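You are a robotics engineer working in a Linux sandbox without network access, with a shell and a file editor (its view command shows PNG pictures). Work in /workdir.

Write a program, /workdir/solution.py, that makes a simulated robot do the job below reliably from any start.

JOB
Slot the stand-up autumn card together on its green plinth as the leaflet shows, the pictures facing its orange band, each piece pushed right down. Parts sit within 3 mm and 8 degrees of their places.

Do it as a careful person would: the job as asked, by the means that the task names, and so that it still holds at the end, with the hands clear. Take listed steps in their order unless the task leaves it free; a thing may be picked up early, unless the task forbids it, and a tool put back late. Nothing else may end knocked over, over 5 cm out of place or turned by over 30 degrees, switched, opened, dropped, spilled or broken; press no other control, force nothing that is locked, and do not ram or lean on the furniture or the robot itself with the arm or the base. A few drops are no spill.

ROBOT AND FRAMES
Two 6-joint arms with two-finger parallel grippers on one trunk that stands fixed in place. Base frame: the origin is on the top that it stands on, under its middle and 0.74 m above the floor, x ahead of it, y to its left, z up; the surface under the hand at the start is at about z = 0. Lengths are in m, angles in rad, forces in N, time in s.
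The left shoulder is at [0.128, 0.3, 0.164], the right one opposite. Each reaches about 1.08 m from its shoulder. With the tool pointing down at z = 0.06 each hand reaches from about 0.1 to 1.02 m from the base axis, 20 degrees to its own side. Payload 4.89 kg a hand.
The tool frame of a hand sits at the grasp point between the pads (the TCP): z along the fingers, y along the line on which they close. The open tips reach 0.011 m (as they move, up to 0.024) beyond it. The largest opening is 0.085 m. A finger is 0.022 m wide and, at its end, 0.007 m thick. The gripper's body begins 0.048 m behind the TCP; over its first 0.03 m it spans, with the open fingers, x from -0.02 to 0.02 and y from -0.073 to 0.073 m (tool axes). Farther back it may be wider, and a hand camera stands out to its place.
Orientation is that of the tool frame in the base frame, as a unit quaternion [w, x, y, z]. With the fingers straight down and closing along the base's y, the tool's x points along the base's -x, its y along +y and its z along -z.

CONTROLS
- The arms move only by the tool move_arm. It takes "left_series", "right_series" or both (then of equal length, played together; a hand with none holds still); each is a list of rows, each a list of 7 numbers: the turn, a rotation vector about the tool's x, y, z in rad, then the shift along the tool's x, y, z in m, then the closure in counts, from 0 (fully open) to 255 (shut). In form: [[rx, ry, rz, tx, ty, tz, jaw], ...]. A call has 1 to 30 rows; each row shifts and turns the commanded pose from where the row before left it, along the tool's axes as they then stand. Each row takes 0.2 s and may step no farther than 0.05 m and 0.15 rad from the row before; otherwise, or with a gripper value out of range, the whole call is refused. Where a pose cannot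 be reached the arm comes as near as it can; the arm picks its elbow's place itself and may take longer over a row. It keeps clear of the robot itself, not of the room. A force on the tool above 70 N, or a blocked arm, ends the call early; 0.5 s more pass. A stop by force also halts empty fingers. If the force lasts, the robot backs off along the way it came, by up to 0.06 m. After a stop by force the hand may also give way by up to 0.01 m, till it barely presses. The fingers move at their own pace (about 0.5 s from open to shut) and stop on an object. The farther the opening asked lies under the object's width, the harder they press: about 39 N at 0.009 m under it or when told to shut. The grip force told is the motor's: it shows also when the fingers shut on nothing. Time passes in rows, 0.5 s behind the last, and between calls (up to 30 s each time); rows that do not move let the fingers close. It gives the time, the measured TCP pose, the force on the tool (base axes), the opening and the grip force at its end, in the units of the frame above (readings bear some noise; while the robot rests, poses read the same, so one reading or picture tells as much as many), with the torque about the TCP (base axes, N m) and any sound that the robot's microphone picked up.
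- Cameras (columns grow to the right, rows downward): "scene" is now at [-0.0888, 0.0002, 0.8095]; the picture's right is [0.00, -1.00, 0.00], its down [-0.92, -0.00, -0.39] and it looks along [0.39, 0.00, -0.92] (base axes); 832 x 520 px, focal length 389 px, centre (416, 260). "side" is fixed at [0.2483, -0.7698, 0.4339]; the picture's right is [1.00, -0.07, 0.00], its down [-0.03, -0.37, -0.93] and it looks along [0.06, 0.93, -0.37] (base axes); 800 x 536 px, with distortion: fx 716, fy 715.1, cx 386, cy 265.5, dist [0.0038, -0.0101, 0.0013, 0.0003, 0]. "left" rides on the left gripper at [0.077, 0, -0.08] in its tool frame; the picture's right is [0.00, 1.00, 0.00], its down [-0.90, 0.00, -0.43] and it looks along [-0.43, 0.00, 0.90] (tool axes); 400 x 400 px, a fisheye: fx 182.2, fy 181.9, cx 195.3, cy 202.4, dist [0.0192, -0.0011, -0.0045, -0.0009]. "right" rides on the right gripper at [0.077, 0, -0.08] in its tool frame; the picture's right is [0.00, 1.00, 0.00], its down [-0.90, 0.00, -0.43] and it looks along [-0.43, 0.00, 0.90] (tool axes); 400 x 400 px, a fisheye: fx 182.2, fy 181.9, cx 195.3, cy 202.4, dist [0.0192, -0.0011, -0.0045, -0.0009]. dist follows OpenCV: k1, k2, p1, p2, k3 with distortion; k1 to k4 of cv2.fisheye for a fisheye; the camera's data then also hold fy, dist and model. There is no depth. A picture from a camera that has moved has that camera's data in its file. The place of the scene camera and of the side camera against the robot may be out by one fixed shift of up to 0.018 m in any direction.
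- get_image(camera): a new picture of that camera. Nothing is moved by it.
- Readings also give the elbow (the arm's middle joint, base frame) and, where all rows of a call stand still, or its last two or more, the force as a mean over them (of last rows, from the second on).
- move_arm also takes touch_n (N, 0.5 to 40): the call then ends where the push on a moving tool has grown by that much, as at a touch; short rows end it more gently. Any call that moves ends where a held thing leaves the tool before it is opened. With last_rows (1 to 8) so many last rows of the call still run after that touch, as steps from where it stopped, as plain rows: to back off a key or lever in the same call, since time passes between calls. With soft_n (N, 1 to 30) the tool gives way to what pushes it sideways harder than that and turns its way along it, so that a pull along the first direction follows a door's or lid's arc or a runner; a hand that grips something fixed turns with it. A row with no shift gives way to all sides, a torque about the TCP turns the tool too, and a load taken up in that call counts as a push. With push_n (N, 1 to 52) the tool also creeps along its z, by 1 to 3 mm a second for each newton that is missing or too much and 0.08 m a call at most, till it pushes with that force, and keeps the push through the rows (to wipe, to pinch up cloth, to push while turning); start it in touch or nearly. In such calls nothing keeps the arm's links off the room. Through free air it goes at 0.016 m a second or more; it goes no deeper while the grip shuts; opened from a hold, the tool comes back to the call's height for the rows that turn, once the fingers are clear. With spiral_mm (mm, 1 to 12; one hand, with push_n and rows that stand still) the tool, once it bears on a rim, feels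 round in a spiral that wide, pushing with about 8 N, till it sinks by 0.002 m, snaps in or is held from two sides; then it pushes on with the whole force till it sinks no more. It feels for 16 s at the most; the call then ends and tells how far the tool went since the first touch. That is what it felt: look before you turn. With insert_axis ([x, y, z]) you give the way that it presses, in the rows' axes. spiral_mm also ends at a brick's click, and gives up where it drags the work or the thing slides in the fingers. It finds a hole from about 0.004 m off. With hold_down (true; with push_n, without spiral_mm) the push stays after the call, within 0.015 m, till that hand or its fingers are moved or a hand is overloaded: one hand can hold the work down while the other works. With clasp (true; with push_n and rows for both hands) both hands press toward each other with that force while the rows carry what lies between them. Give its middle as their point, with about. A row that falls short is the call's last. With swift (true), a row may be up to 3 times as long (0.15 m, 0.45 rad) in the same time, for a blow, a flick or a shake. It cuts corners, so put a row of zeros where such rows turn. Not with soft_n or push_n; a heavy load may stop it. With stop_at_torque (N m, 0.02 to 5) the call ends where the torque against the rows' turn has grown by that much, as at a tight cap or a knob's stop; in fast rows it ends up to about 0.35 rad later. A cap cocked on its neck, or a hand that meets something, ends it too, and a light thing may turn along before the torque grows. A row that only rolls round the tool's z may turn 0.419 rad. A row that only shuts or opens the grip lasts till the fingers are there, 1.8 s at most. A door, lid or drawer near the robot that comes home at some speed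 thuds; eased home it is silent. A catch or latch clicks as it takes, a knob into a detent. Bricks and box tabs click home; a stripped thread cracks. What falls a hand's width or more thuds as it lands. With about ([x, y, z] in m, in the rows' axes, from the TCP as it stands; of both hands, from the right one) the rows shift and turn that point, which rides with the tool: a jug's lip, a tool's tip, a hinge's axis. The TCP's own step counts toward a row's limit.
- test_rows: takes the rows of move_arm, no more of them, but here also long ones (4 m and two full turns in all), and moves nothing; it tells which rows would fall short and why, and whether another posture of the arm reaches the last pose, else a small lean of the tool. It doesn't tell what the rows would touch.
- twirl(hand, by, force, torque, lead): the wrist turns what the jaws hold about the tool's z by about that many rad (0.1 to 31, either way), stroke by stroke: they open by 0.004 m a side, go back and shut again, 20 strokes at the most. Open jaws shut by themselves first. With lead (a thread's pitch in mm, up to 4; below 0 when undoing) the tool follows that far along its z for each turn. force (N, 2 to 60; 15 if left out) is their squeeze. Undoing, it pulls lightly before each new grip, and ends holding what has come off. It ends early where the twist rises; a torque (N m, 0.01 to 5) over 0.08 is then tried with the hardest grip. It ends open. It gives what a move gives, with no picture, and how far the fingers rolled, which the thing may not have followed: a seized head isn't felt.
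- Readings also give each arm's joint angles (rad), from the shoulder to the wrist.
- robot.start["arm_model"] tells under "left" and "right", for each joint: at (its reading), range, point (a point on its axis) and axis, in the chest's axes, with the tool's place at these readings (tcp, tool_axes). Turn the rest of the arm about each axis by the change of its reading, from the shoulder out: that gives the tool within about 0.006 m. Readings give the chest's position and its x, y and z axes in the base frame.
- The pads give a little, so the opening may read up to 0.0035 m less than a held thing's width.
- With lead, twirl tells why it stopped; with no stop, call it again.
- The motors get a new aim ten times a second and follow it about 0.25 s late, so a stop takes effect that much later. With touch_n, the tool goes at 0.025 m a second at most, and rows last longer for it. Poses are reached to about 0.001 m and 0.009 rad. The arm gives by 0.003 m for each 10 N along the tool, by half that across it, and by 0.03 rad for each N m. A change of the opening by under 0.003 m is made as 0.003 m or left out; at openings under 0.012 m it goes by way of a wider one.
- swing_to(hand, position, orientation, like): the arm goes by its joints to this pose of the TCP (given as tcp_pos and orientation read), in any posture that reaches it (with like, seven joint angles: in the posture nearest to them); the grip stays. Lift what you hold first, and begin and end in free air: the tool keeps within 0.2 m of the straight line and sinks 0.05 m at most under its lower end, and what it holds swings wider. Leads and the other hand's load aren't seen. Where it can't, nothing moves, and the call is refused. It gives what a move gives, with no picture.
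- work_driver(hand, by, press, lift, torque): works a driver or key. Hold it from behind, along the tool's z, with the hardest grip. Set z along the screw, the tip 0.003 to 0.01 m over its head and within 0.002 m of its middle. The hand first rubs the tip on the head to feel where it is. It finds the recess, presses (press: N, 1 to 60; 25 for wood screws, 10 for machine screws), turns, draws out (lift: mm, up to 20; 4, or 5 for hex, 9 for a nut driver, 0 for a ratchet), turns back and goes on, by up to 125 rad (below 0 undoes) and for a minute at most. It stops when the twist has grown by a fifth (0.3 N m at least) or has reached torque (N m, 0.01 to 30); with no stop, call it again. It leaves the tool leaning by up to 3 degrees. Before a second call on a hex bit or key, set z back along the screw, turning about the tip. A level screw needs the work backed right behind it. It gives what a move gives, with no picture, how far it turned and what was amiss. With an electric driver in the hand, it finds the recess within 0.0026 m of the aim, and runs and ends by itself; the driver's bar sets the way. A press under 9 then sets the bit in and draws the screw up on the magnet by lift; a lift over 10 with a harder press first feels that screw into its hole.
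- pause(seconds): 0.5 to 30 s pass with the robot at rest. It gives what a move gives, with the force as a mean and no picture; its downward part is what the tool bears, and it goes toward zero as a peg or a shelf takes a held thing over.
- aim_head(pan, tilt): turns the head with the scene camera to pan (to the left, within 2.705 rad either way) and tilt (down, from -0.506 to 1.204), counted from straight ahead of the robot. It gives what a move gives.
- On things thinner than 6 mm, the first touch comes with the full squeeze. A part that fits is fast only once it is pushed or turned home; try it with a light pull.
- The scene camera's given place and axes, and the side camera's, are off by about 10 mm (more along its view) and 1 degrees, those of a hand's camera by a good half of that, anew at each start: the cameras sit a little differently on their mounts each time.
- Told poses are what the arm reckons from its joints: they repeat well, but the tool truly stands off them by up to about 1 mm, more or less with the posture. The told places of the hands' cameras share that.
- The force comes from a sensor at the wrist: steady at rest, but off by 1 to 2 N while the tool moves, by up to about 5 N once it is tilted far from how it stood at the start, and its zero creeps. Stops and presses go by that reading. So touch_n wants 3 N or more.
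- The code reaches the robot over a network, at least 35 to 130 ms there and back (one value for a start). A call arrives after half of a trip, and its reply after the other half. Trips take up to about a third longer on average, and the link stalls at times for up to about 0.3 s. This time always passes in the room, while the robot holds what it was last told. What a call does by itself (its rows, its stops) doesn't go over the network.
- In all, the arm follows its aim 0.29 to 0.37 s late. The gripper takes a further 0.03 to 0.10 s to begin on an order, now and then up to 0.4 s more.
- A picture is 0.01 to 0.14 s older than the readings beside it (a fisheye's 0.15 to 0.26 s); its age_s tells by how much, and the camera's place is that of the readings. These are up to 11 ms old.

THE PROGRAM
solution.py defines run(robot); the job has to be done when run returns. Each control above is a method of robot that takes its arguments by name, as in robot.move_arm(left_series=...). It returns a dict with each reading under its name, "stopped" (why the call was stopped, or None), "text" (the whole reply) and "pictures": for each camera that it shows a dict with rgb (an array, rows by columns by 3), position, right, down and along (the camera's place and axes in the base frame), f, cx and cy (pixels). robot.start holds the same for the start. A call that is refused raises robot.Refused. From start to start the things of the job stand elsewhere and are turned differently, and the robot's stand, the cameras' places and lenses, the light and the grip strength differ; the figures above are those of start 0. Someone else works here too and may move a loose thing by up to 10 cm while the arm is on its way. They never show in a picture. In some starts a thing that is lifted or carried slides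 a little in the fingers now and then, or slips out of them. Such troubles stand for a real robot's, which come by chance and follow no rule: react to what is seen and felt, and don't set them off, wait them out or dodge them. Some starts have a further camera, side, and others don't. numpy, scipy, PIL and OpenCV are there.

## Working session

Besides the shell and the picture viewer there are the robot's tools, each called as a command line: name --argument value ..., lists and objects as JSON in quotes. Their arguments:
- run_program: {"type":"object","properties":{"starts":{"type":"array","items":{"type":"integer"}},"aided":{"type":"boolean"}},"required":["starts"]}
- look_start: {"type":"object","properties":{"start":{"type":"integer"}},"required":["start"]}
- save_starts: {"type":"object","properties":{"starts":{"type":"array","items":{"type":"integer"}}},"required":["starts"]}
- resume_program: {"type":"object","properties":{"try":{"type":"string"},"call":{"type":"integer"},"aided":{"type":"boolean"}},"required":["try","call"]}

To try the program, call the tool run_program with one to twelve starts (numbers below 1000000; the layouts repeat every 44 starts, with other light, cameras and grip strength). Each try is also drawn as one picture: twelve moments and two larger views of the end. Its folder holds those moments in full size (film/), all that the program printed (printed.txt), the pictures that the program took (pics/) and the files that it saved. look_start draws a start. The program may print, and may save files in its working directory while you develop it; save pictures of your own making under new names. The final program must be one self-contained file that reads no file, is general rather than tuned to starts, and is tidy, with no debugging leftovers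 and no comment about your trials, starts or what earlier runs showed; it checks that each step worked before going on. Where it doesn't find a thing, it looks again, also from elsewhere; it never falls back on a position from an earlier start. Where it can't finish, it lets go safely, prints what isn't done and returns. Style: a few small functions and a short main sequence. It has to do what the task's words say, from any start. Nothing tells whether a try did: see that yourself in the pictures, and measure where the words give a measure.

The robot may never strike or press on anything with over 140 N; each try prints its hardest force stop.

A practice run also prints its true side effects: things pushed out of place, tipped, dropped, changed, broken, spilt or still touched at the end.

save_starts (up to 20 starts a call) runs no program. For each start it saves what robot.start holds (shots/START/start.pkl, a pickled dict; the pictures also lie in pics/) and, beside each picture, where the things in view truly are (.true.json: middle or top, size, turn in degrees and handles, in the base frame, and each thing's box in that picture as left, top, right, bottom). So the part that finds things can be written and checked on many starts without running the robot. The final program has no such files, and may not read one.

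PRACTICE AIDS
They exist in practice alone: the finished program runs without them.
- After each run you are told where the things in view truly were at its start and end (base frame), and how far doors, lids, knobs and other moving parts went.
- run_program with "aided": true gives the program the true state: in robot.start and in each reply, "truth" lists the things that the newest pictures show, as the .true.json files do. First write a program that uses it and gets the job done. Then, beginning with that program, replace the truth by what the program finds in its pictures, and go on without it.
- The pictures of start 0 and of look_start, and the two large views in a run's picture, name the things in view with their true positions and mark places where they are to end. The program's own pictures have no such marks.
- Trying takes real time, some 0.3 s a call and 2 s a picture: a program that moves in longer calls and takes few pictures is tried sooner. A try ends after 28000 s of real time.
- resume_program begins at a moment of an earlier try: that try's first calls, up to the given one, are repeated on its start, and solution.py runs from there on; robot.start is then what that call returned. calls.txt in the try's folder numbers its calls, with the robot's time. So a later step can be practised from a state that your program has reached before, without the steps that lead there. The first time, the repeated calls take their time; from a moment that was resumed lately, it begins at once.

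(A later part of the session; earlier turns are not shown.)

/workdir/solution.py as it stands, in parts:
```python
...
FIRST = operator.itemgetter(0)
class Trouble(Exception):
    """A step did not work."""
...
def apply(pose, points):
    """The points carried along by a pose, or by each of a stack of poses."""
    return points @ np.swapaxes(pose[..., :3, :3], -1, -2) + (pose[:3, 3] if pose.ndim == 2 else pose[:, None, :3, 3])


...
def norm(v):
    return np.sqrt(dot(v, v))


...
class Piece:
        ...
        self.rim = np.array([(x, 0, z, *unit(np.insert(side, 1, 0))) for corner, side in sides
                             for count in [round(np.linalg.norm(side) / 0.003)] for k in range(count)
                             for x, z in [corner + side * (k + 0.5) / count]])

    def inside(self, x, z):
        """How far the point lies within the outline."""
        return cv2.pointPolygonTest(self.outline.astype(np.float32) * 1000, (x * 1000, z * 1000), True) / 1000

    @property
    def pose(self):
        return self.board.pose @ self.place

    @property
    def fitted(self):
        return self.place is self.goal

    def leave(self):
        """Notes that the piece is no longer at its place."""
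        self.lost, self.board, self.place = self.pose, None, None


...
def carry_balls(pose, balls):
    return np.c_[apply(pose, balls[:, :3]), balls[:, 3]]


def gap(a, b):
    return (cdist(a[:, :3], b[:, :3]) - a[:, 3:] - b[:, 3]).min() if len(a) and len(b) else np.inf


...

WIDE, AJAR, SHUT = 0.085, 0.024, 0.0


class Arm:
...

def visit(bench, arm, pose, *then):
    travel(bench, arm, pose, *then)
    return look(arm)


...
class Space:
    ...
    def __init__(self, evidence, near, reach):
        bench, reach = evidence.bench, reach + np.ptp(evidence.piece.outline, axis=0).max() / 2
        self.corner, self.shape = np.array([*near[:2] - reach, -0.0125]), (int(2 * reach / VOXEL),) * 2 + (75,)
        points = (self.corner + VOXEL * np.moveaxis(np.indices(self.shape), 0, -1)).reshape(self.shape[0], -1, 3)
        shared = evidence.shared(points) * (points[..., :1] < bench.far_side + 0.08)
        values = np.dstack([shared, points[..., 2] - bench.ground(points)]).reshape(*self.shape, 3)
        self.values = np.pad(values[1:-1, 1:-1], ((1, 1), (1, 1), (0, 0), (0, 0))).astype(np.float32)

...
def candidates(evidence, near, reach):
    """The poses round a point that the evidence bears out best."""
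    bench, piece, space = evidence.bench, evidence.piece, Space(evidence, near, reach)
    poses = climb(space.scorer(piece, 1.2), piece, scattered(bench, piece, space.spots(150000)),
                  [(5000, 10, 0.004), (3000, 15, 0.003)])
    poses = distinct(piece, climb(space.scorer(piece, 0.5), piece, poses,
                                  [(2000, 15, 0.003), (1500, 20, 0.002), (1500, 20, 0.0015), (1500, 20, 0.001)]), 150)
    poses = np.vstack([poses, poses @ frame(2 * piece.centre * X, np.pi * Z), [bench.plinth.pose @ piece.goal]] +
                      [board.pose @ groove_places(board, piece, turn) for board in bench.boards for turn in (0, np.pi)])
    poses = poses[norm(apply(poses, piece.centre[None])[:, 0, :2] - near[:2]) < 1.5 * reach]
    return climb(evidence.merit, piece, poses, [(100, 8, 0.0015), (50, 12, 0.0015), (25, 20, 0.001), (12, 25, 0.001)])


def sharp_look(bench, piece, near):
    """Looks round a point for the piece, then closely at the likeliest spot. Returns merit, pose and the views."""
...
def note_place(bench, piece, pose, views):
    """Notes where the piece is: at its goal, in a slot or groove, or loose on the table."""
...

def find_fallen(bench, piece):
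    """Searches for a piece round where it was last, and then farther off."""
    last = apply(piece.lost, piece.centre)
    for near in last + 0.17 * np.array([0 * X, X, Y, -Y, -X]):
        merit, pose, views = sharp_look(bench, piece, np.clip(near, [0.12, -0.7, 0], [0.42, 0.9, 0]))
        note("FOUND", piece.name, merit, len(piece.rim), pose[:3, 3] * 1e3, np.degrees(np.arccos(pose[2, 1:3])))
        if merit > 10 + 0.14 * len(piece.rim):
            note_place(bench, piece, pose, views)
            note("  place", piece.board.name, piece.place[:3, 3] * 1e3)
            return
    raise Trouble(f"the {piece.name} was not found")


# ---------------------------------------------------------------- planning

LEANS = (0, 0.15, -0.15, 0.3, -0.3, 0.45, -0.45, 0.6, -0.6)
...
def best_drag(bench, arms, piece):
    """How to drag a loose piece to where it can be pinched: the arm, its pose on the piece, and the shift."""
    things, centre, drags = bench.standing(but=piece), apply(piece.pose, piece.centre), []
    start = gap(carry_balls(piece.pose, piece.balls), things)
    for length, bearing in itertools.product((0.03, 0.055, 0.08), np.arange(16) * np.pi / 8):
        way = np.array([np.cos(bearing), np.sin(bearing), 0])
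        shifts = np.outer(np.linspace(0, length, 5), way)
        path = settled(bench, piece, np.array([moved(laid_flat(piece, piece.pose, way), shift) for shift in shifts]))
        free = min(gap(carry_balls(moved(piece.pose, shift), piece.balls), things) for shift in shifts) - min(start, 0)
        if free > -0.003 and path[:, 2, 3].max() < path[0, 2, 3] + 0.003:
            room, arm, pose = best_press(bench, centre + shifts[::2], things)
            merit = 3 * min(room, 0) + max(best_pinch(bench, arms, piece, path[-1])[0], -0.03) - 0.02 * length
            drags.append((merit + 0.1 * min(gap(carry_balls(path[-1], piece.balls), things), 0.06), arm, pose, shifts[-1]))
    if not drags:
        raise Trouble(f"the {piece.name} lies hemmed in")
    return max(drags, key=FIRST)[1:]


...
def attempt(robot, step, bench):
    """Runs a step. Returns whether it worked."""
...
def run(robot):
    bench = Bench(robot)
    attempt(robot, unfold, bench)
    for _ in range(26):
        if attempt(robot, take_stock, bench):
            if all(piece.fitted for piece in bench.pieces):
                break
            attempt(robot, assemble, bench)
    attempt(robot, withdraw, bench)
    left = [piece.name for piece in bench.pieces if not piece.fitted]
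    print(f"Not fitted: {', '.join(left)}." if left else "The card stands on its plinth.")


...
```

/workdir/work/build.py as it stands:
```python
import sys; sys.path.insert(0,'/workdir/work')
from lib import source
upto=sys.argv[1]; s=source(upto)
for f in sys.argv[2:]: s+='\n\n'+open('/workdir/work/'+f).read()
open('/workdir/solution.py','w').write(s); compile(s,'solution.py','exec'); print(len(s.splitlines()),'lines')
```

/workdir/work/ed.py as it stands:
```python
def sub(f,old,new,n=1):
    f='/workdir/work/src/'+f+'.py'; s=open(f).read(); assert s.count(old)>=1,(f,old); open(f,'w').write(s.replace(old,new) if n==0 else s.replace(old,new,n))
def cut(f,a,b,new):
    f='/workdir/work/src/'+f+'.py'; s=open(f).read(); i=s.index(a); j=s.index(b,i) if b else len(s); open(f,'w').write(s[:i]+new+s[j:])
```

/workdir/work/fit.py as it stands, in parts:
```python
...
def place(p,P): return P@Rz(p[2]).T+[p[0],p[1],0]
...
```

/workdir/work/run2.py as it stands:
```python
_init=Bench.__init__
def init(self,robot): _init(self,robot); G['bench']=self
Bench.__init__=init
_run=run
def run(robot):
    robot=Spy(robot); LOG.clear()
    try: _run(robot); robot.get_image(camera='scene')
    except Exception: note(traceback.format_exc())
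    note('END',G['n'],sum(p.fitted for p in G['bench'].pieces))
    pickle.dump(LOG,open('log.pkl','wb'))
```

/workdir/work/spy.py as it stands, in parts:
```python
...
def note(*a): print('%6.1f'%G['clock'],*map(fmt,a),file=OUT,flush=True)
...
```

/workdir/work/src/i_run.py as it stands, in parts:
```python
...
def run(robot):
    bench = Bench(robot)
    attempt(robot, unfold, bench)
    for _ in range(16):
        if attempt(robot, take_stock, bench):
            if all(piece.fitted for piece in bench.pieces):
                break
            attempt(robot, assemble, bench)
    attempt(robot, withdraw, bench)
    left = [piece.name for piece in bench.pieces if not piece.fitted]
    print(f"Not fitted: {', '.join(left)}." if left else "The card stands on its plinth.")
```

```bash
cd /workdir/work; python - <<'E'
from ed import *
sub('f_loose','bench.far_side + 0.08)','bench.far_side + 0.04)')
sub('f_loose','''    poses = poses[norm(apply(poses, piece.centre[None])[:, 0, :2] - near[:2]) < 1.5 * reach]
''','''    centres = apply(poses, piece.centre[None])[:, 0]
    poses = poses[norm(centres[:, :2] - near[:2]) < 1.5 * reach]
''') if 0 else None
cut('f_loose','def find_fallen',None,'''def find_fallen(bench, piece):
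    """Searches for a piece round where it was last, and farther off unless it shows clearly there."""
    last, doubtful, finds = apply(piece.lost, piece.centre), 10 + 0.14 * len(piece.rim), []
    for near in last + 0.17 * np.array([0 * X, X, Y, -Y, -X]):
        merit, pose, views = sharp_look(bench, piece, np.clip(near, [0.12, -0.7, 0], [0.42, 0.9, 0]))
        note("FOUND", piece.name, merit, len(piece.rim), pose[:3, 3] * 1e3, np.degrees(np.arccos(pose[2, 1:3])))
        if merit > doubtful and apply(pose, piece.centre)[0] < bench.far_side + 0.02:
            finds.append((merit, pose, views))
            if merit > 1.2 * doubtful:
                break
    if not finds:
        raise Trouble(f"the {piece.name} was not found")
    note_place(bench, piece, *max(finds, key=FIRST)[1:])
    note("  place", piece.board.name, piece.place[:3, 3] * 1e3)
''')
sub('g_plan','''            drags.append((merit + 0.1 * min(gap(carry_balls(path[-1], piece.balls), things), 0.06), arm, pose, shifts[-1]))
''','''            merit += 0.1 * min(gap(carry_balls(path[-1], piece.balls), things), 0.06)
            if room > -0.012 and centre[0] + shifts[-1, 0] < bench.far_side:
                drags.append((merit, arm, pose, shifts[-1]))
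''')
sub('d_arm','''    @property
    def plinth(self):''','''    @property
    def overdue(self):
        return max(arm.reading["clock"] for arm in self.arms.values()) > PATIENCE

    @property
    def plinth(self):''')
sub('d_arm','WIDE, AJAR, SHUT = 0.085, 0.024, 0.0\n','WIDE, AJAR, SHUT = 0.085, 0.024, 0.0\nPATIENCE = 3000\n')
sub('f_find','''def visit(bench, arm, pose, *then):
''','''def visit(bench, arm, pose, *then):
    if bench.overdue:
        raise Trouble("the job has taken too long")
''')
cut('i_run','    for _ in range(16):','    attempt(robot, withdraw','''    while not bench.overdue:
        if attempt(robot, take_stock, bench):
            if all(piece.fitted for piece in bench.pieces):
                break
            attempt(robot, assemble, bench)
''')
E
python build.py z spy.py run2.py; sed -i 's/^PATIENCE = 3000/PATIENCE = 1500/' ../solution.py; OMP_NUM_THREADS=1 timeout 100 python smoke.py 1
```

```text
1762 lines
The card stands on its plinth.
start 1 198 calls 426 s
```

run_program --starts '[1,8,18,26,28,29,30,31,33,34,35,36]' --aided true

```text
start 1: the program ran to its end; ended at 1472 s after 806 calls; force stops 0; side effects: none; picture: runs/026_start1/film.png
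truly, at the start (base frame, m): green slotted plinth middle [0.235, 0.352, 0.007], turned 93.0 degrees; yellow birch leaf cut-out middle [0.368, 0.159, 0.046], turned -87.0 degrees; red maple leaf cut-out middle [0.135, 0.629, 0.044], turned -113.0 degrees; green beech leaf cut-out middle [0.372, 0.083, 0.047], turned -87.0 degrees; acorn cut-out middle [0.228, 0.151, 0.029], turned -87.0 degrees; acorn cut-out middle [0.302, 0.079, 0.029], turned -87.0 degrees; pumpkin cut-out middle [0.17, 0.712, 0.031], turned -113.0 degrees; toadstool cut-out middle [0.298, 0.155, 0.031], turned -87.0 degrees; woodgrain backdrop middle [0.318, 0.599, 0.053], turned -113.0 degrees; tree panel middle [0.286, 0.673, 0.063], turned -113.0 degrees; tree panel middle [0.247, 0.581, 0.063], turned -113.0 degrees; greeting banner middle [0.207, 0.647, 0.02], turned -113.0 degrees; folded yellow t-shirt middle [0.307, 1.085, 0.031], turned -89.0 degrees; blue large acorn mask middle [0.388, -0.038, 0.016], turned -105.0 degrees; blue birch mask middle [0.446, -0.018, 0.016], turned -65.0 degrees; small slotted holder middle [0.3, 0.119, 0.008], turned -87.0 degrees
truly, at the end (base frame, m): green slotted plinth middle [0.344, 0.329, 0.007], turned 91.0 degrees; yellow birch leaf cut-out middle [0.357, 0.274, 0.045], turned 91.0 degrees; red maple leaf cut-out middle [0.354, 0.329, 0.043], turned 91.0 degrees; green beech leaf cut-out middle [0.353, 0.383, 0.046], turned 91.0 degrees; acorn cut-out middle [0.392, 0.258, 0.028], turned 91.0 degrees; acorn cut-out middle [0.39, 0.401, 0.028], turned 91.0 degrees; pumpkin cut-out middle [0.392, 0.304, 0.03], turned 91.0 degrees; toadstool cut-out middle [0.391, 0.355, 0.03], turned 91.0 degrees; woodgrain backdrop middle [0.301, 0.328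, 0.052], turned 91.0 degrees; tree panel middle [0.308, 0.247, 0.072], turned -179.0 degrees; tree panel middle [0.306, 0.408, 0.072], turned -179.0 degrees; greeting banner middle [0.325, 0.328, 0.119], turned 91.0 degrees; leaflet middle [0.583, 0.332, 0.133], turned -93.0 degrees; woodgrain stamp bar middle [0.31, -0.43, 0.036], turned -90.0 degrees; leaflet middle [0.609, -0.27, 0.133], turned -90.0 degrees; spring stamp press middle [0.31, -0.27, 0.033], turned -90.0 degrees
the left arm did not arrive: stopped in row 3 (left hand): the held thing left the tool; the commanded pose is now the measured one
the left arm did not arrive: stopped in row 5 (left hand): the held thing left the tool; the commanded pose is now the measured one
the left arm did not arrive: stopped in row 3 (left hand): the held thing left the tool; the commanded pose is now the measured one
the plinth and its two holders were not all found
the plinth and its two holders were not all found
the plinth and its two holders were not all found
The card stands on its plinth.

start 8: the program ran to its end; ended at 1217 s after 717 calls; force stops 0; side effects: none; picture: runs/026_start8/film.png
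truly, at the start (base frame, m): green slotted plinth middle [0.34, 0.484, 0.007], turned 3.0 degrees; yellow birch leaf cut-out middle [0.339, 0.305, 0.046], turned -73.0 degrees; red maple leaf cut-out middle [0.094, 0.72, 0.044], turned -111.0 degrees; green beech leaf cut-out middle [0.361, 0.233, 0.047], turned -73.0 degrees; acorn cut-out middle [0.205, 0.264, 0.029], turned -73.0 degrees; acorn cut-out middle [0.295, 0.212, 0.029], turned -73.0 degrees; pumpkin cut-out middle [0.127, 0.804, 0.031], turned -111.0 degrees; toadstool cut-out middle [0.272, 0.284, 0.031], turned -73.0 degrees; woodgrain backdrop middle [0.278, 0.696, 0.053], turned -111.0 degrees; tree panel middle [0.244, 0.769, 0.063], turned -111.0 degrees; tree panel middle [0.208, 0.676, 0.063], turned -111.0 degrees; greeting banner middle [0.166, 0.74, 0.02], turned -111.0 degrees; blue beech mask middle [0.44, 0.034, 0.016], turned -80.0 degrees; blue birch mask middle [0.446, 0.082, 0.016], turned -65.0 degrees; blue maple mask middle [0.442, -0.014, 0.016], turned -110.0 degrees; black mask tile middle [0.42, 0.03, 0.004], turned -90.0 degrees
truly, at the end (base frame, m): green slotted plinth middle [0.34, 0.484, 0.007], turned 3.0 degrees; yellow birch leaf cut-out middle [0.285, 0.472, 0.045], turned 3.0 degrees; red maple leaf cut-out middle [0.34, 0.475, 0.043], turned 3.0 degrees; green beech leaf cut-out middle [0.395, 0.48, 0.046], turned 3.0 degrees; acorn cut-out middle [0.271, 0.433, 0.028], turned 3.0 degrees; acorn cut-out middle [0.415, 0.442, 0.028], turned 3.0 degrees; pumpkin cut-out middle [0.316, 0.436, 0.03], turned 3.0 degrees; toadstool cut-out middle [0.369, 0.439, 0.03], turned 3.0 degrees; woodgrain backdrop middle [0.338, 0.527, 0.052], turned 3.0 degrees;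 tree panel middle [0.258, 0.517, 0.072], turned 93.0 degrees; tree panel middle [0.418, 0.526, 0.072], turned 93.0 degrees; greeting banner middle [0.339, 0.503, 0.119], turned 3.0 degrees; leaflet middle [0.588, 0.39, 0.133], turned -87.0 degrees; woodgrain stamp bar middle [0.31, -0.33, 0.036], turned -90.0 degrees; stamp rest middle [0.31, -0.33, 0.01], turned -90.0 degrees; peg board middle [0.295, -0.455, 0.01], turned -90.0 degrees
the left arm did not arrive: stopped in row 5 (left hand): the held thing left the tool; the commanded pose is now the measured one
the tree is not where it was
The card stands on its plinth.

start 18: the program ran to its end; ended at 1510 s after 758 calls; force stops 0; side effects: none; picture: runs/026_start18/film.png
truly, at the start (base frame, m): green slotted plinth middle [0.334, 0.469, 0.007], turned 159.0 degrees; yellow birch leaf cut-out middle [0.308, 0.257, 0.046], turned -89.0 degrees; red maple leaf cut-out middle [0.197, 0.662, 0.044], turned -61.0 degrees; green beech leaf cut-out middle [0.309, 0.182, 0.047], turned -89.0 degrees; acorn cut-out middle [0.168, 0.255, 0.029], turned -89.0 degrees; acorn cut-out middle [0.239, 0.18, 0.029], turned -89.0 degrees; pumpkin cut-out middle [0.154, 0.741, 0.031], turned -61.0 degrees; toadstool cut-out middle [0.238, 0.256, 0.031], turned -89.0 degrees; woodgrain backdrop middle [0.334, 0.788, 0.053], turned -61.0 degrees; tree panel middle [0.256, 0.808, 0.063], turned -61.0 degrees; tree panel middle [0.304, 0.721, 0.063], turned -61.0 degrees; greeting banner middle [0.229, 0.73, 0.02], turned -61.0 degrees; blue beech mask middle [0.44, 0.034, 0.016], turned -80.0 degrees; blue birch mask middle [0.446, 0.082, 0.016], turned -65.0 degrees; blue maple mask middle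 [0.442, -0.014, 0.016], turned -110.0 degrees; blue large acorn mask middle [0.388, 0.062, 0.016], turned -105.0 degrees
truly, at the end (base frame, m): green slotted plinth middle [0.368, 0.469, 0.007], turned 160.0 degrees; yellow birch leaf cut-out middle [0.313, 0.259, 0.046], turned -89.0 degrees; red maple leaf cut-out middle [0.197, 0.662, 0.044], turned -61.0 degrees; green beech leaf cut-out middle [0.314, 0.182, 0.047], turned -89.0 degrees; acorn cut-out middle [0.326, 0.213, 0.017], turned 71.0 degrees; acorn cut-out middle [0.244, 0.181, 0.029], turned -89.0 degrees; pumpkin cut-out middle [0.154, 0.741, 0.031], turned -61.0 degrees; toadstool cut-out middle [0.243, 0.257, 0.031], turned -89.0 degrees; woodgrain backdrop middle [0.334, 0.788, 0.053], turned -61.0 degrees; tree panel middle [0.256, 0.808, 0.063], turned -61.0 degrees; tree panel middle [0.304, 0.721, 0.063], turned -61.0 degrees; greeting banner middle [0.229, 0.73, 0.02], turned -61.0 degrees; woodgrain stamp bar middle [0.31, -0.33, 0.036], turned -90.0 degrees; stamp rest middle [0.31, -0.33, 0.01], turned -90.0 degrees; leaflet middle [0.586, 0.525, 0.133], turned -88.0 degrees; peg board middle [0.295, -0.455, 0.01], turned -90.0 degrees
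the left arm did not arrive: stopped in row 6 (left hand): the held thing left the tool; the commanded pose is now the measured one
the acorn is not in the left hand
the acorn is not in the left hand
the left arm did not arrive: stopped in row 3 (left hand): the held thing left the tool; the commanded pose is now the measured one
the acorn is not in the left hand
the acorn is not in the left hand
the acorn was not found
the job has taken too long
Not fitted: acorn, acorn, pumpkin, toadstool, birch, maple, beech, backdrop, tree, tree, banner.

start 26: the program ran to its end; ended at 1528 s after 797 calls; force stops 0; side effects: none; picture: runs/026_start26/film.png
truly, at the start (base frame, m): green slotted plinth middle [0.187, -0.051, 0.007], turned -62.0 degrees; yellow birch leaf cut-out middle [0.325, -0.241, 0.046], turned -86.0 degrees; red maple leaf cut-out middle [0.143, 0.174, 0.044], turned -92.0 degrees; green beech leaf cut-out middle [0.331, -0.317, 0.047], turned -86.0 degrees; acorn cut-out middle [0.186, -0.251, 0.029], turned -86.0 degrees; acorn cut-out middle [0.261, -0.322, 0.029], turned -86.0 degrees; pumpkin cut-out middle [0.146, 0.264, 0.031], turned -92.0 degrees; toadstool cut-out middle [0.256, -0.246, 0.031], turned -86.0 degrees; woodgrain backdrop middle [0.324, 0.214, 0.053], turned -92.0 degrees; tree panel middle [0.268, 0.271, 0.063], turned -92.0 degrees; tree panel middle [0.265, 0.171, 0.063], turned -92.0 degrees; greeting banner middle [0.204, 0.217, 0.02], turned -92.0 degrees; leaflet middle [0.511, -0.101, 0.133], turned -100.0 degrees; small slotted holder middle [0.258, -0.282, 0.008], turned -86.0 degrees; blue birch mask middle [0.396, -0.418, 0.016], turned -65.0 degrees; blue large acorn mask middle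 [0.338, -0.438, 0.016], turned -105.0 degrees
truly, at the end (base frame, m): green slotted plinth middle [0.225, -0.05, 0.007], turned -62.0 degrees; yellow birch leaf cut-out middle [0.325, -0.241, 0.046], turned -86.0 degrees; red maple leaf cut-out middle [0.143, 0.174, 0.044], turned -92.0 degrees; green beech leaf cut-out middle [0.33, -0.317, 0.047], turned -86.0 degrees; acorn cut-out middle [0.217, -0.136, 0.028], turned -62.0 degrees; acorn cut-out middle [0.15, -0.009, 0.028], turned -62.0 degrees; pumpkin cut-out middle [0.146, 0.264, 0.031], turned -92.0 degrees; toadstool cut-out middle [0.255, -0.246, 0.031], turned -86.0 degrees; woodgrain backdrop middle [0.324, 0.214, 0.053], turned -92.0 degrees; tree panel middle [0.268, 0.271, 0.063], turned -92.0 degrees; tree panel middle [0.265, 0.171, 0.063], turned -92.0 degrees; greeting banner middle [0.204, 0.217, 0.02], turned -92.0 degrees; blue birch mask middle [0.396, -0.418, 0.016], turned -65.0 degrees; blue large acorn mask middle [0.338, -0.438, 0.016], turned -105.0 degrees; blue beech mask middle [0.39, -0.466, 0.016], turned -80.0 degrees; black mask tile middle [0.37, -0.47, 0.004], turned -90.0 degrees
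the pumpkin is not where it was
the pumpkin was not found
the pumpkin was not found
the pumpkin was not found
Not fitted: pumpkin, toadstool, birch, maple, beech, backdrop, tree, tree, banner.

start 28: the program ran to its end; ended at 634 s after 386 calls; force stops 0; side effects: none; picture: runs/026_start28/film.png
truly, at the start (base frame, m): green slotted plinth middle [0.327, -0.044, 0.007], turned 135.0 degrees; yellow birch leaf cut-out middle [0.434, -0.232, 0.046], turned -84.0 degrees; red maple leaf cut-out middle [0.275, 0.173, 0.044], turned -60.0 degrees; green beech leaf cut-out middle [0.442, -0.308, 0.047], turned -84.0 degrees; acorn cut-out middle [0.294, -0.248, 0.029], turned -84.0 degrees; acorn cut-out middle [0.373, -0.316, 0.029], turned -84.0 degrees; pumpkin cut-out middle [0.23, 0.251, 0.031], turned -60.0 degrees; toadstool cut-out middle [0.364, -0.24, 0.031], turned -84.0 degrees; woodgrain backdrop middle [0.409, 0.301, 0.053], turned -60.0 degrees; tree panel middle [0.331, 0.321, 0.063], turned -60.0 degrees; tree panel middle [0.381, 0.234, 0.063], turned -60.0 degrees; greeting banner middle [0.305, 0.242, 0.02], turned -60.0 degrees; leaflet middle [0.61, -0.02, 0.133], turned -89.0 degrees; large slotted holder middle [0.331, 0.257, 0.008], turned -60.0 degrees; small slotted holder middle [0.368, -0.276, 0.008], turned -84.0 degrees; blue birch mask middle [0.446, -0.418, 0.016], turned -65.0 degrees
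truly, at the end (base frame, m): green slotted plinth middle [0.327, -0.044, 0.007], turned 135.0 degrees; yellow birch leaf cut-out middle [0.373, -0.077, 0.045], turned 135.0 degrees; red maple leaf cut-out middle [0.334, -0.038, 0.043], turned 135.0 degrees; green beech leaf cut-out middle [0.295, 0.002, 0.046], turned 135.0 degrees; acorn cut-out middle [0.411, -0.062, 0.028], turned 135.0 degrees; acorn cut-out middle [0.309, 0.04, 0.028], turned 135.0 degrees; pumpkin cut-out middle [0.379, -0.03, 0.03], turned 135.0 degrees; toadstool cut-out middle [0.342, 0.007, 0.03], turned 135.0 degrees; woodgrain backdrop middle [0.296, -0.075, 0.052], turned 135.0 degrees; tree panel middle [0.243, -0.014, 0.072], turned -136.0 degrees; tree panel middle [0.356, -0.128, 0.072], turned -135.0 degrees; greeting banner middle [0.313, -0.058, 0.119], turned 135.0 degrees; blue large acorn mask middle [0.388, -0.438, 0.016], turned -105.0 degrees; blue birch mask middle [0.446, -0.418, 0.016], turned -65.0 degrees; small slotted holder middle [0.366, -0.276, 0.008], turned -83.0 degrees; large slotted holder middle [0.33, 0.256, 0.008], turned -60.0 degrees
The card stands on its plinth.

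start 29: the program ran to its end; ended at 1518 s after 790 calls; force stops 0; side effects: none; picture: runs/026_start29/film.png
truly, at the start (base frame, m): green slotted plinth middle [0.337, -0.058, 0.007], turned -169.0 degrees; yellow birch leaf cut-out middle [0.361, -0.244, 0.046], turned -88.0 degrees; red maple leaf cut-out middle [0.102, 0.19, 0.044], turned -92.0 degrees; green beech leaf cut-out middle [0.363, -0.32, 0.047], turned -88.0 degrees; acorn cut-out middle [0.221, -0.249, 0.029], turned -88.0 degrees; acorn cut-out middle [0.293, -0.322, 0.029], turned -88.0 degrees; pumpkin cut-out middle [0.105, 0.28, 0.031], turned -92.0 degrees; toadstool cut-out middle [0.291, -0.247, 0.031], turned -88.0 degrees; woodgrain backdrop middle [0.283, 0.229, 0.053], turned -92.0 degrees; tree panel middle [0.227, 0.286, 0.063], turned -92.0 degrees; tree panel middle [0.224, 0.186, 0.063], turned -92.0 degrees; greeting banner middle [0.163, 0.233, 0.02], turned -92.0 degrees; leaflet middle [0.584, -0.037, 0.133], turned -90.0 degrees; blue birch mask middle [0.446, -0.418, 0.016], turned -65.0 degrees; small slotted holder middle [0.292, -0.282, 0.008], turned -88.0 degrees; blue large acorn mask middle [0.388, -0.438, 0.016], turned -105.0 degrees
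truly, at the end (base frame, m): green slotted plinth middle [0.337, -0.058, 0.007], turned -169.0 degrees; yellow birch leaf cut-out middle [0.389, -0.038, 0.045], turned -170.0 degrees; red maple leaf cut-out middle [0.335, -0.047, 0.043], turned -169.0 degrees; green beech leaf cut-out middle [0.345, -0.187, 0.026], turned 87.0 degrees; acorn cut-out middle [0.399, 0.001, 0.028], turned -169.0 degrees; acorn cut-out middle [0.257, -0.025, 0.028], turned -170.0 degrees; pumpkin cut-out middle [0.355, -0.007, 0.03], turned -169.0 degrees; toadstool cut-out middle [0.302, -0.017, 0.03], turned -169.0 degrees; woodgrain backdrop middle [0.283, 0.229, 0.053], turned -92.0 degrees; tree panel middle [0.227, 0.286, 0.063], turned -92.0 degrees; tree panel middle [0.224, 0.186, 0.063], turned -92.0 degrees; greeting banner middle [0.163, 0.233, 0.02], turned -92.0 degrees; blue large acorn mask middle [0.388, -0.438, 0.016], turned -105.0 degrees; blue birch mask middle [0.446, -0.418, 0.016], turned -65.0 degrees; blue beech mask middle [0.44, -0.466, 0.016], turned -80.0 degrees; small slotted holder middle [0.291, -0.283, 0.008], turned -88.0 degrees
the right arm did not arrive: stopped in row 27 (right hand): the held thing left the tool; the commanded pose is now the measured one
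the beech was not found
the beech was not found
the job has taken too long
Not fitted: beech, backdrop, tree, tree, banner.

start 30: the program ran to its end; ended at 654 s after 390 calls; force stops 0; side effects: none; picture: runs/026_start30/film.png
truly, at the start (base frame, m): green slotted plinth middle [0.283, 0.076, 0.007], turned 149.0 degrees; yellow birch leaf cut-out middle [0.271, -0.131, 0.046], turned -75.0 degrees; red maple leaf cut-out middle [0.241, 0.28, 0.044], turned -68.0 degrees; green beech leaf cut-out middle [0.29, -0.204, 0.047], turned -75.0 degrees; acorn cut-out middle [0.135, -0.167, 0.029], turned -75.0 degrees; acorn cut-out middle [0.222, -0.222, 0.029], turned -75.0 degrees; pumpkin cut-out middle [0.207, 0.364, 0.031], turned -68.0 degrees; toadstool cut-out middle [0.203, -0.149, 0.031], turned -75.0 degrees; woodgrain backdrop middle [0.391, 0.39, 0.053], turned -68.0 degrees; tree panel middle [0.316, 0.419, 0.063], turned -68.0 degrees; tree panel middle [0.354, 0.327, 0.063], turned -68.0 degrees; greeting banner middle [0.28, 0.345, 0.02], turned -68.0 degrees; leaflet middle [0.604, -0.019, 0.133], turned -90.0 degrees; folded yellow t-shirt middle [0.307, 0.785, 0.031], turned -89.0 degrees; folded yellow t-shirt middle [0.31, 0.789, 0.01], turned -91.0 degrees; small slotted holder middle [0.212, -0.184, 0.008], turned -75.0 degrees
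truly, at the end (base frame, m): green slotted plinth middle [0.284, 0.076, 0.007], turned 149.0 degrees; yellow birch leaf cut-out middle [0.336, 0.057, 0.045], turned 149.0 degrees; red maple leaf cut-out middle [0.29, 0.087, 0.043], turned 149.0 degrees; green beech leaf cut-out middle [0.242, 0.113, 0.046], turned 149.0 degrees; acorn cut-out middle [0.245, 0.154, 0.028], turned 148.0 degrees; acorn cut-out middle [0.37, 0.08, 0.028], turned 149.0 degrees; pumpkin cut-out middle [0.33, 0.104, 0.03], turned 149.0 degrees; toadstool cut-out middle [0.285, 0.13, 0.03], turned 149.0 degrees; woodgrain backdrop middle [0.262, 0.039, 0.052], turned 149.0 degrees; tree panel middle [0.196, 0.085, 0.072], turned -120.0 degrees; tree panel middle [0.333, 0.003, 0.072], turned -121.0 degrees; greeting banner middle [0.274, 0.06, 0.119], turned 149.0 degrees; blue large acorn mask middle [0.388, -0.338, 0.016], turned -105.0 degrees; blue small acorn mask middle [0.386, -0.398, 0.016], turned -80.0 degrees; blue beech mask middle [0.44, -0.366, 0.016], turned -80.0 degrees; blue birch mask middle [0.446, -0.318, 0.016], turned -65.0 degrees
The card stands on its plinth.

start 31: the program ran to its end; ended at 642 s after 393 calls; force stops 0; side effects: none; picture: runs/026_start31/film.png
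truly, at the start (base frame, m): green slotted plinth middle [0.338, -0.05, 0.007], turned -128.0 degrees; yellow birch leaf cut-out middle [0.318, -0.239, 0.046], turned -83.0 degrees; red maple leaf cut-out middle [0.196, 0.182, 0.044], turned -94.0 degrees; green beech leaf cut-out middle [0.328, -0.314, 0.047], turned -83.0 degrees; acorn cut-out middle [0.179, -0.257, 0.029], turned -83.0 degrees; acorn cut-out middle [0.258, -0.323, 0.029], turned -83.0 degrees; pumpkin cut-out middle [0.202, 0.272, 0.031], turned -94.0 degrees; toadstool cut-out middle [0.249, -0.248, 0.031], turned -83.0 degrees; woodgrain backdrop middle [0.379, 0.214, 0.053], turned -94.0 degrees; tree panel middle [0.325, 0.274, 0.063], turned -94.0 degrees; tree panel middle [0.318, 0.174, 0.063], turned -94.0 degrees; greeting banner middle [0.259, 0.223, 0.02], turned -94.0 degrees; leaflet middle [0.597, -0.01, 0.133], turned -91.0 degrees; large slotted holder middle [0.289, 0.22, 0.008], turned -94.0 degrees; blue birch mask middle [0.446, -0.418, 0.016], turned -65.0 degrees; blue beech mask middle [0.44, -0.466, 0.016], turned -80.0 degrees
truly, at the end (base frame, m): green slotted plinth middle [0.337, -0.048, 0.007], turned -128.0 degrees; yellow birch leaf cut-out middle [0.361, 0.002, 0.045], turned -128.0 degrees; red maple leaf cut-out middle [0.33, -0.042, 0.043], turned -128.0 degrees; green beech leaf cut-out middle [0.294, -0.084, 0.046], turned -128.0 degrees; acorn cut-out middle [0.256, -0.077, 0.028], turned -128.0 degrees; acorn cut-out middle [0.345, 0.037, 0.028], turned -128.0 degrees; pumpkin cut-out middle [0.317, 0.001, 0.03], turned -128.0 degrees; toadstool cut-out middle [0.284, -0.04, 0.03], turned -128.0 degrees; woodgrain backdrop middle [0.371, -0.075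, 0.052], turned -128.0 degrees; tree panel middle [0.318, -0.135, 0.072], turned -38.0 degrees; tree panel middle [0.416, -0.009, 0.072], turned -38.0 degrees; greeting banner middle [0.352, -0.06, 0.119], turned -128.0 degrees; blue large acorn mask middle [0.388, -0.438, 0.016], turned -105.0 degrees; blue birch mask middle [0.446, -0.418, 0.016], turned -65.0 degrees; blue beech mask middle [0.44, -0.466, 0.016], turned -80.0 degrees; blue small acorn mask middle [0.386, -0.498, 0.016], turned -80.0 degrees
The card stands on its plinth.

start 33: the program ran to its end; ended at 925 s after 569 calls; force stops 0; side effects: none; picture: runs/026_start33/film.png
truly, at the start (base frame, m): green slotted plinth middle [0.345, -0.049, 0.007], turned -25.0 degrees; yellow birch leaf cut-out middle [0.264, -0.243, 0.046], turned -92.0 degrees; red maple leaf cut-out middle [0.115, 0.191, 0.044], turned -96.0 degrees; green beech leaf cut-out middle [0.262, -0.318, 0.047], turned -92.0 degrees; acorn cut-out middle [0.124, -0.239, 0.029], turned -92.0 degrees; acorn cut-out middle [0.192, -0.317, 0.029], turned -92.0 degrees; pumpkin cut-out middle [0.124, 0.28, 0.031], turned -96.0 degrees; toadstool cut-out middle [0.194, -0.241, 0.031], turned -92.0 degrees; woodgrain backdrop middle [0.298, 0.218, 0.053], turned -96.0 degrees; tree panel middle [0.246, 0.279, 0.063], turned -96.0 degrees; tree panel middle [0.236, 0.179, 0.063], turned -96.0 degrees; greeting banner middle [0.179, 0.23, 0.02], turned -96.0 degrees; leaflet middle [0.589, -0.057, 0.133], turned -89.0 degrees; blue birch mask middle [0.446, -0.418, 0.016], turned -65.0 degrees; blue large acorn mask middle [0.388, -0.438, 0.016], turned -105.0 degrees; blue beech mask middle [0.44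, -0.466, 0.016], turned -80.0 degrees
truly, at the end (base frame, m): green slotted plinth middle [0.345, -0.048, 0.007], turned -25.0 degrees; yellow birch leaf cut-out middle [0.289, -0.035, 0.045], turned -25.0 degrees; red maple leaf cut-out middle [0.339, -0.059, 0.043], turned -25.0 degrees; green beech leaf cut-out middle [0.39, -0.08, 0.046], turned -25.0 degrees; acorn cut-out middle [0.39, -0.121, 0.028], turned -26.0 degrees; acorn cut-out middle [0.259, -0.059, 0.028], turned -25.0 degrees; pumpkin cut-out middle [0.301, -0.079, 0.03], turned -25.0 degrees; toadstool cut-out middle [0.349, -0.101, 0.03], turned -25.0 degrees; woodgrain backdrop middle [0.364, -0.009, 0.052], turned -25.0 degrees; tree panel middle [0.433, -0.047, 0.072], turned 64.0 degrees; tree panel middle [0.289, 0.02, 0.072], turned 65.0 degrees; greeting banner middle [0.353, -0.03, 0.119], turned -25.0 degrees; blue large acorn mask middle [0.388, -0.438, 0.016], turned -105.0 degrees; blue birch mask middle [0.446, -0.418, 0.016], turned -65.0 degrees; blue beech mask middle [0.44, -0.466, 0.016], turned -80.0 degrees; blue small acorn mask middle [0.386, -0.498, 0.016], turned -80.0 degrees
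the left arm did not arrive: stopped in row 3 (left hand): the held thing left the tool; the commanded pose is now the measured one
the right arm did not arrive: stopped in row 2 (right hand): the held thing left the tool; the commanded pose is now the measured one
The card stands on its plinth.

start 34: the program ran to its end; ended at 655 s after 385 calls; force stops 0; side effects: none; picture: runs/026_start34/film.png
truly, at the start (base frame, m): green slotted plinth middle [0.237, -0.048, 0.007], turned 135.0 degrees; yellow birch leaf cut-out middle [0.309, -0.236, 0.046], turned -83.0 degrees; red maple leaf cut-out middle [0.181, 0.177, 0.044], turned -82.0 degrees; green beech leaf cut-out middle [0.318, -0.311, 0.047], turned -83.0 degrees; acorn cut-out middle [0.17, -0.253, 0.029], turned -83.0 degrees; acorn cut-out middle [0.249, -0.32, 0.029], turned -83.0 degrees; pumpkin cut-out middle [0.168, 0.266, 0.031], turned -82.0 degrees; toadstool cut-out middle [0.24, -0.244, 0.031], turned -83.0 degrees; woodgrain backdrop middle [0.352, 0.247, 0.053], turned -82.0 degrees; tree panel middle [0.287, 0.294, 0.063], turned -82.0 degrees; tree panel middle [0.301, 0.195, 0.063], turned -82.0 degrees; greeting banner middle [0.234, 0.23, 0.02], turned -82.0 degrees; leaflet middle [0.521, -0.048, 0.133], turned -88.0 degrees; blue birch mask middle [0.446, -0.418, 0.016], turned -65.0 degrees; large slotted holder middle [0.263, 0.235, 0.008], turned -82.0 degrees
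truly, at the end (base frame, m): green slotted plinth middle [0.237, -0.047, 0.007], turned 135.0 degrees; yellow birch leaf cut-out middle [0.282, -0.079, 0.045], turned 134.0 degrees; red maple leaf cut-out middle [0.244, -0.04, 0.043], turned 135.0 degrees; green beech leaf cut-out middle [0.206, -0.001, 0.046], turned 135.0 degrees; acorn cut-out middle [0.219, 0.037, 0.028], turned 134.0 degrees; acorn cut-out middle [0.321, -0.066, 0.028], turned 134.0 degrees; pumpkin cut-out middle [0.289, -0.033, 0.03], turned 135.0 degrees; toadstool cut-out middle [0.252, 0.005, 0.03], turned 135.0 degrees; woodgrain backdrop middle [0.206, -0.077, 0.052], turned 135.0 degrees; tree panel middle [0.154, -0.016, 0.072], turned -134.0 degrees; tree panel middle [0.266, -0.13, 0.072], turned -133.0 degrees; greeting banner middle [0.223, -0.059, 0.119], turned 135.0 degrees; blue large acorn mask middle [0.388, -0.438, 0.016], turned -105.0 degrees; blue birch mask middle [0.446, -0.418, 0.016], turned -65.0 degrees; blue beech mask middle [0.44, -0.466, 0.016], turned -80.0 degrees; blue small acorn mask middle [0.386, -0.498, 0.016], turned -80.0 degrees
The card stands on its plinth.

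start 35: the program ran to its end; ended at 670 s after 424 calls; force stops 0; side effects: none; picture: runs/026_start35/film.png
truly, at the start (base frame, m): green slotted plinth middle [0.259, -0.05, 0.007], turned -30.0 degrees; yellow birch leaf cut-out middle [0.307, -0.258, 0.046], turned -89.0 degrees; red maple leaf cut-out middle [0.263, 0.196, 0.044], turned -89.0 degrees; green beech leaf cut-out middle [0.308, -0.334, 0.047], turned -89.0 degrees; acorn cut-out middle [0.167, -0.26, 0.029], turned -89.0 degrees; acorn cut-out middle [0.238, -0.335, 0.029], turned -89.0 degrees; pumpkin cut-out middle [0.261, 0.286, 0.031], turned -89.0 degrees; toadstool cut-out middle [0.237, -0.259, 0.031], turned -89.0 degrees; woodgrain backdrop middle [0.442, 0.244, 0.053], turned -89.0 degrees; tree panel middle [0.383, 0.299, 0.063], turned -89.0 degrees; tree panel middle [0.385, 0.199, 0.063], turned -89.0 degrees; greeting banner middle [0.322, 0.242, 0.02], turned -89.0 degrees; leaflet middle [0.565, -0.131, 0.133], turned -91.0 degrees; blue birch mask middle [0.446, -0.418, 0.016], turned -65.0 degrees; blue beech mask middle [0.44, -0.466, 0.016], turned -80.0 degrees; blue large acorn mask middle [0.388, -0.438, 0.016], turned -105.0 degrees
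truly, at the end (base frame, m): green slotted plinth middle [0.258, -0.05, 0.007], turned -30.0 degrees; yellow birch leaf cut-out middle [0.206, -0.029, 0.045], turned -30.0 degrees; red maple leaf cut-out middle [0.253, -0.059, 0.043], turned -30.0 degrees; green beech leaf cut-out middle [0.301, -0.087, 0.046], turned -30.0 degrees; acorn cut-out middle [0.173, -0.055, 0.028], turned -30.0 degrees; acorn cut-out middle [0.297, -0.127, 0.028], turned -30.0 degrees; pumpkin cut-out middle [0.213, -0.079, 0.03], turned -30.0 degrees; toadstool cut-out middle [0.258, -0.104, 0.03], turned -30.0 degrees; woodgrain backdrop middle [0.28, -0.013, 0.052], turned -30.0 degrees; tree panel middle [0.347, -0.058, 0.072], turned 60.0 degrees; tree panel middle [0.208, 0.022, 0.072], turned 60.0 degrees; greeting banner middle [0.268, -0.034, 0.119], turned -30.0 degrees; blue large acorn mask middle [0.388, -0.438, 0.016], turned -105.0 degrees; blue birch mask middle [0.446, -0.418, 0.016], turned -65.0 degrees; blue beech mask middle [0.44, -0.466, 0.016], turned -80.0 degrees; large slotted holder middle [0.353, 0.242, 0.008], turned -89.0 degrees
The card stands on its plinth.

start 36: the program did not end by itself; ended at 502 s after 295 calls; force stops 0; side effects: none; picture: runs/026_start36/film.png
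truly, at the start (base frame, m): green slotted plinth middle [0.331, -0.059, 0.007], turned 16.0 degrees; yellow birch leaf cut-out middle [0.352, -0.302, 0.046], turned -95.0 degrees; red maple leaf cut-out middle [0.239, 0.172, 0.044], turned -98.0 degrees; green beech leaf cut-out middle [0.345, -0.377, 0.047], turned -95.0 degrees; acorn cut-out middle [0.212, -0.289, 0.029], turned -95.0 degrees; acorn cut-out middle [0.275, -0.371, 0.029], turned -95.0 degrees; pumpkin cut-out middle [0.252, 0.261, 0.031], turned -98.0 degrees; toadstool cut-out middle [0.282, -0.295, 0.031], turned -95.0 degrees; woodgrain backdrop middle [0.423, 0.191, 0.053], turned -98.0 degrees; tree panel middle [0.374, 0.254, 0.063], turned -98.0 degrees; tree panel middle [0.36, 0.155, 0.063], turned -98.0 degrees; greeting banner middle [0.305, 0.208, 0.02], turned -98.0 degrees; leaflet middle [0.595, -0.034, 0.133], turned -84.0 degrees; large slotted holder middle [0.334, 0.204, 0.008], turned -98.0 degrees; blue birch mask middle [0.446, -0.468, 0.016], turned -65.0 degrees
truly, at the end (base frame, m): green slotted plinth middle [0.331, -0.061, 0.007], turned 16.0 degrees; yellow birch leaf cut-out middle [0.351, -0.302, 0.046], turned -95.0 degrees; red maple leaf cut-out middle [0.239, 0.172, 0.044], turned -98.0 degrees; green beech leaf cut-out middle [0.344, -0.377, 0.047], turned -95.0 degrees; acorn cut-out middle [0.275, -0.126, 0.028], turned 16.0 degrees; acorn cut-out middle [0.274, -0.371, 0.029], turned -95.0 degrees; pumpkin cut-out middle [0.252, 0.261, 0.031], turned -98.0 degrees; toadstool cut-out middle [0.281, -0.295, 0.031], turned -95.0 degrees; woodgrain backdrop middle [0.423, 0.191, 0.053], turned -98.0 degrees; tree panel middle [0.374, 0.254, 0.063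], turned -98.0 degrees; tree panel middle [0.36, 0.155, 0.063], turned -98.0 degrees; greeting banner middle [0.305, 0.208, 0.02], turned -98.0 degrees; stamped card panel middle [0.26, -0.52, 0.024], turned -90.0 degrees; spring stamp press middle [0.31, -0.72, 0.033], turned -90.0 degrees; blue small acorn mask middle [0.386, -0.548, 0.016], turned -80.0 degrees; blue large acorn mask middle [0.388, -0.488, 0.016], turned -105.0 degrees
the right arm did not arrive: stopped in row 3 (right hand): the held thing left the tool; the commanded pose is now the measured one
```

```bash
cd /workdir; f(){ grep -v "see \|lower\|PLAN\|  check\|calib\|STOP\|lean" runs/026_start$1/notes.txt | cut -c1-125; }; f 36 | tail -6; tail -3 runs/026_start36/printed.txt; tail -2 runs/026_start36/calls.txt; echo == 26; f 26 | head -14; echo == 29; f 29 | tail -18 | head -10; echo == 18; f 18 | grep -v "depth\|TROUBLE\|place" | head -34
```

```text
 206.5 MOVED plinth (0.331, -0.059, 16.0) -> (0.331, -0.061, 16.0)
 206.5   shows acorn 6.91
 214.1 TROUBLE 131 the right arm did not arrive: stopped in row 3 (right hand): the held thing left the tool; the commanded p
 325.6 FOUND acorn 11.95 45 [ 211.1 -417.5   10. ] [50.7 89.9]
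 393.3 FOUND acorn 7.75 45 [ 351.3 -419.3   13.9] [60.  95.7]
 460.0 FOUND acorn 4.11 45 [ 173.4 -107.9   13.8] [60.  94.5]
the right arm did not arrive: stopped in row 3 (right hand): the held thing left the tool; the commanded pose is now the measured one
294 501.7 s pause
295 501.8 s get_image
== 26
 146.2 SLIDE 5.00 [40.  0.  0.]
 190.0 MOVED plinth (0.187, -0.051, -62.0) -> (0.225, -0.05, -62.0)
 231.0   shows acorn 11.93
 244.8 HELD acorn d=[ 0.6 -0.1 -0.3] yaw+0 tilt0 z[0.045, 0.092]
 259.4   shows acorn 12.16
 269.8 HELD acorn d=[-0.1  0.1 -0. ] yaw+0 tilt0 z[0.044, 0.092]
 288.2   shows pumpkin -1.28
 288.2 TROUBLE 174 the pumpkin is not where it was
 306.4 OFF tree d=[0.8 3.5 0. ] yaw-1 tilt2 z[0.005, 0.121]
 417.1 FOUND pumpkin 14.62 55 [146.2 263.1   4.6] [89.3  1. ]
 492.9 FOUND pumpkin 4.91 55 [201.4 286.4  25.4] [60.  73.2]
 551.4 FOUND pumpkin 4.18 55 [222.4 603.1  34. ] [123.1 119.6]
 623.6 FOUND pumpkin 10.78 55 [146.  262.9   4.7] [89.3  0.7]
 685.9 FOUND pumpkin 15.18 55 [146.6 263.1   5. ] [88.8  1.2]
== 29
 414.1 HELD maple d=[-0.1 -0.1  0.4] yaw+0 tilt1 z[0.044, 0.122]
 439.4   shows beech 31.51
 454.6 TROUBLE 255 the right arm did not arrive: stopped in row 27 (right hand): the held thing left the tool; the commanded 
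 577.4 FOUND beech 15.62 80 [ 359.1 -249.    60.3] [ 82.7 119. ]
 647.0 FOUND beech 20.78 80 [500.5  10.4  31.5] [ 88.3 100.9]
 720.3 FOUND beech 10.58 80 [498.8   2.6  35.1] [ 82.9 103.8]
 790.2 FOUND beech 18.83 80 [ 250.1 -368.1   10.7] [57.1 86.1]
 874.9 FOUND beech 10.60 80 [164.   83.7  15.7] [86.6 85.5]
 874.9 TROUBLE 470 the beech was not found
1016.9 FOUND beech 15.39 80 [ 379.6 -201.9   11.8] [75.  75.8]
== 18
 169.1 SLIDE 5.00 [40.  0.  0.]
 214.4 MOVED plinth (0.334, 0.469, 159.0) -> (0.368, 0.469, 160.0)
 258.8   shows acorn 16.55
 386.4 FOUND acorn 32.21 45 [181.5 232.2  17.8] [ 4.1 89.8]
 386.4 PINCH acorn 2.52 left
 412.8   pinch 25.12 19.00 0.3 [-0.2  0.   1.1]
 532.1 FOUND acorn 31.39 45 [178.3 232.9  18.3] [ 1.5 91. ]
 532.1 PINCH acorn 2.84 left
 555.2   pinch 25.12 18.70 0.1 [-0.3  0.2 -0.4]
 573.6 OFF acorn d=[-1.2  9.   0. ] yaw-0 tilt0 z[0.005, 0.053]
 573.6 OFF toadstool d=[-1.7  8.5  0. ] yaw-0 tilt0 z[0.005, 0.057]
 573.6 OFF birch d=[-1.3  8.5  0. ] yaw-0 tilt0 z[0.005, 0.087]
 573.6 OFF beech d=[-2.  9.  0.] yaw-0 tilt0 z[0.005, 0.089]
 600.2 MOVED small holder (0.238, 0.22, -89.0) -> (0.245, 0.222, -89.0)
 621.1 OFF tree d=[0.1 3.5 0. ] yaw+0 tilt2 z[0.005, 0.121]
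 675.0 FOUND acorn 24.68 45 [180.9 234.6  17.5] [ 4.  90.8]
 675.0 PINCH acorn 2.35 left
 697.3   pinch 25.12 20.40 3.9 [-0.5  0.3  3.7]
 762.2 OFF tree d=[-0.3  3.7  0. ] yaw+0 tilt2 z[0.005, 0.121]
 815.7 FOUND acorn 29.43 45 [186.6 235.5  17.1] [ 2.8 89.7]
 815.7 PINCH acorn 2.73 left
 838.7   pinch 25.12 16.70 3.9 [ 0.7 -0.5  3.7]
 959.2 FOUND acorn 29.15 45 [187.2 236.   16.8] [ 2.4 89.3]
 959.2 PINCH acorn 2.90 left
 981.0   pinch 25.12 19.00 0.1 [1.  0.1 4. ]
1100.8 FOUND acorn 7.22 45 [307.3 285.2  24.5] [59.2 56.5]
1169.8 FOUND acorn 9.24 45 [303.4 133.8   9.2] [46.5 89. ]
1235.2 FOUND acorn 7.83 45 [295.4 262.9  46. ] [ 57.1 129.3]
1303.7 FOUND acorn 15.07 45 [228.1 -93.6  12.7] [120.   92.2]
1380.7 FOUND acorn 9.68 45 [199.9 131.7  11.6] [60.  87.6]
1509.8 END 758 0
```

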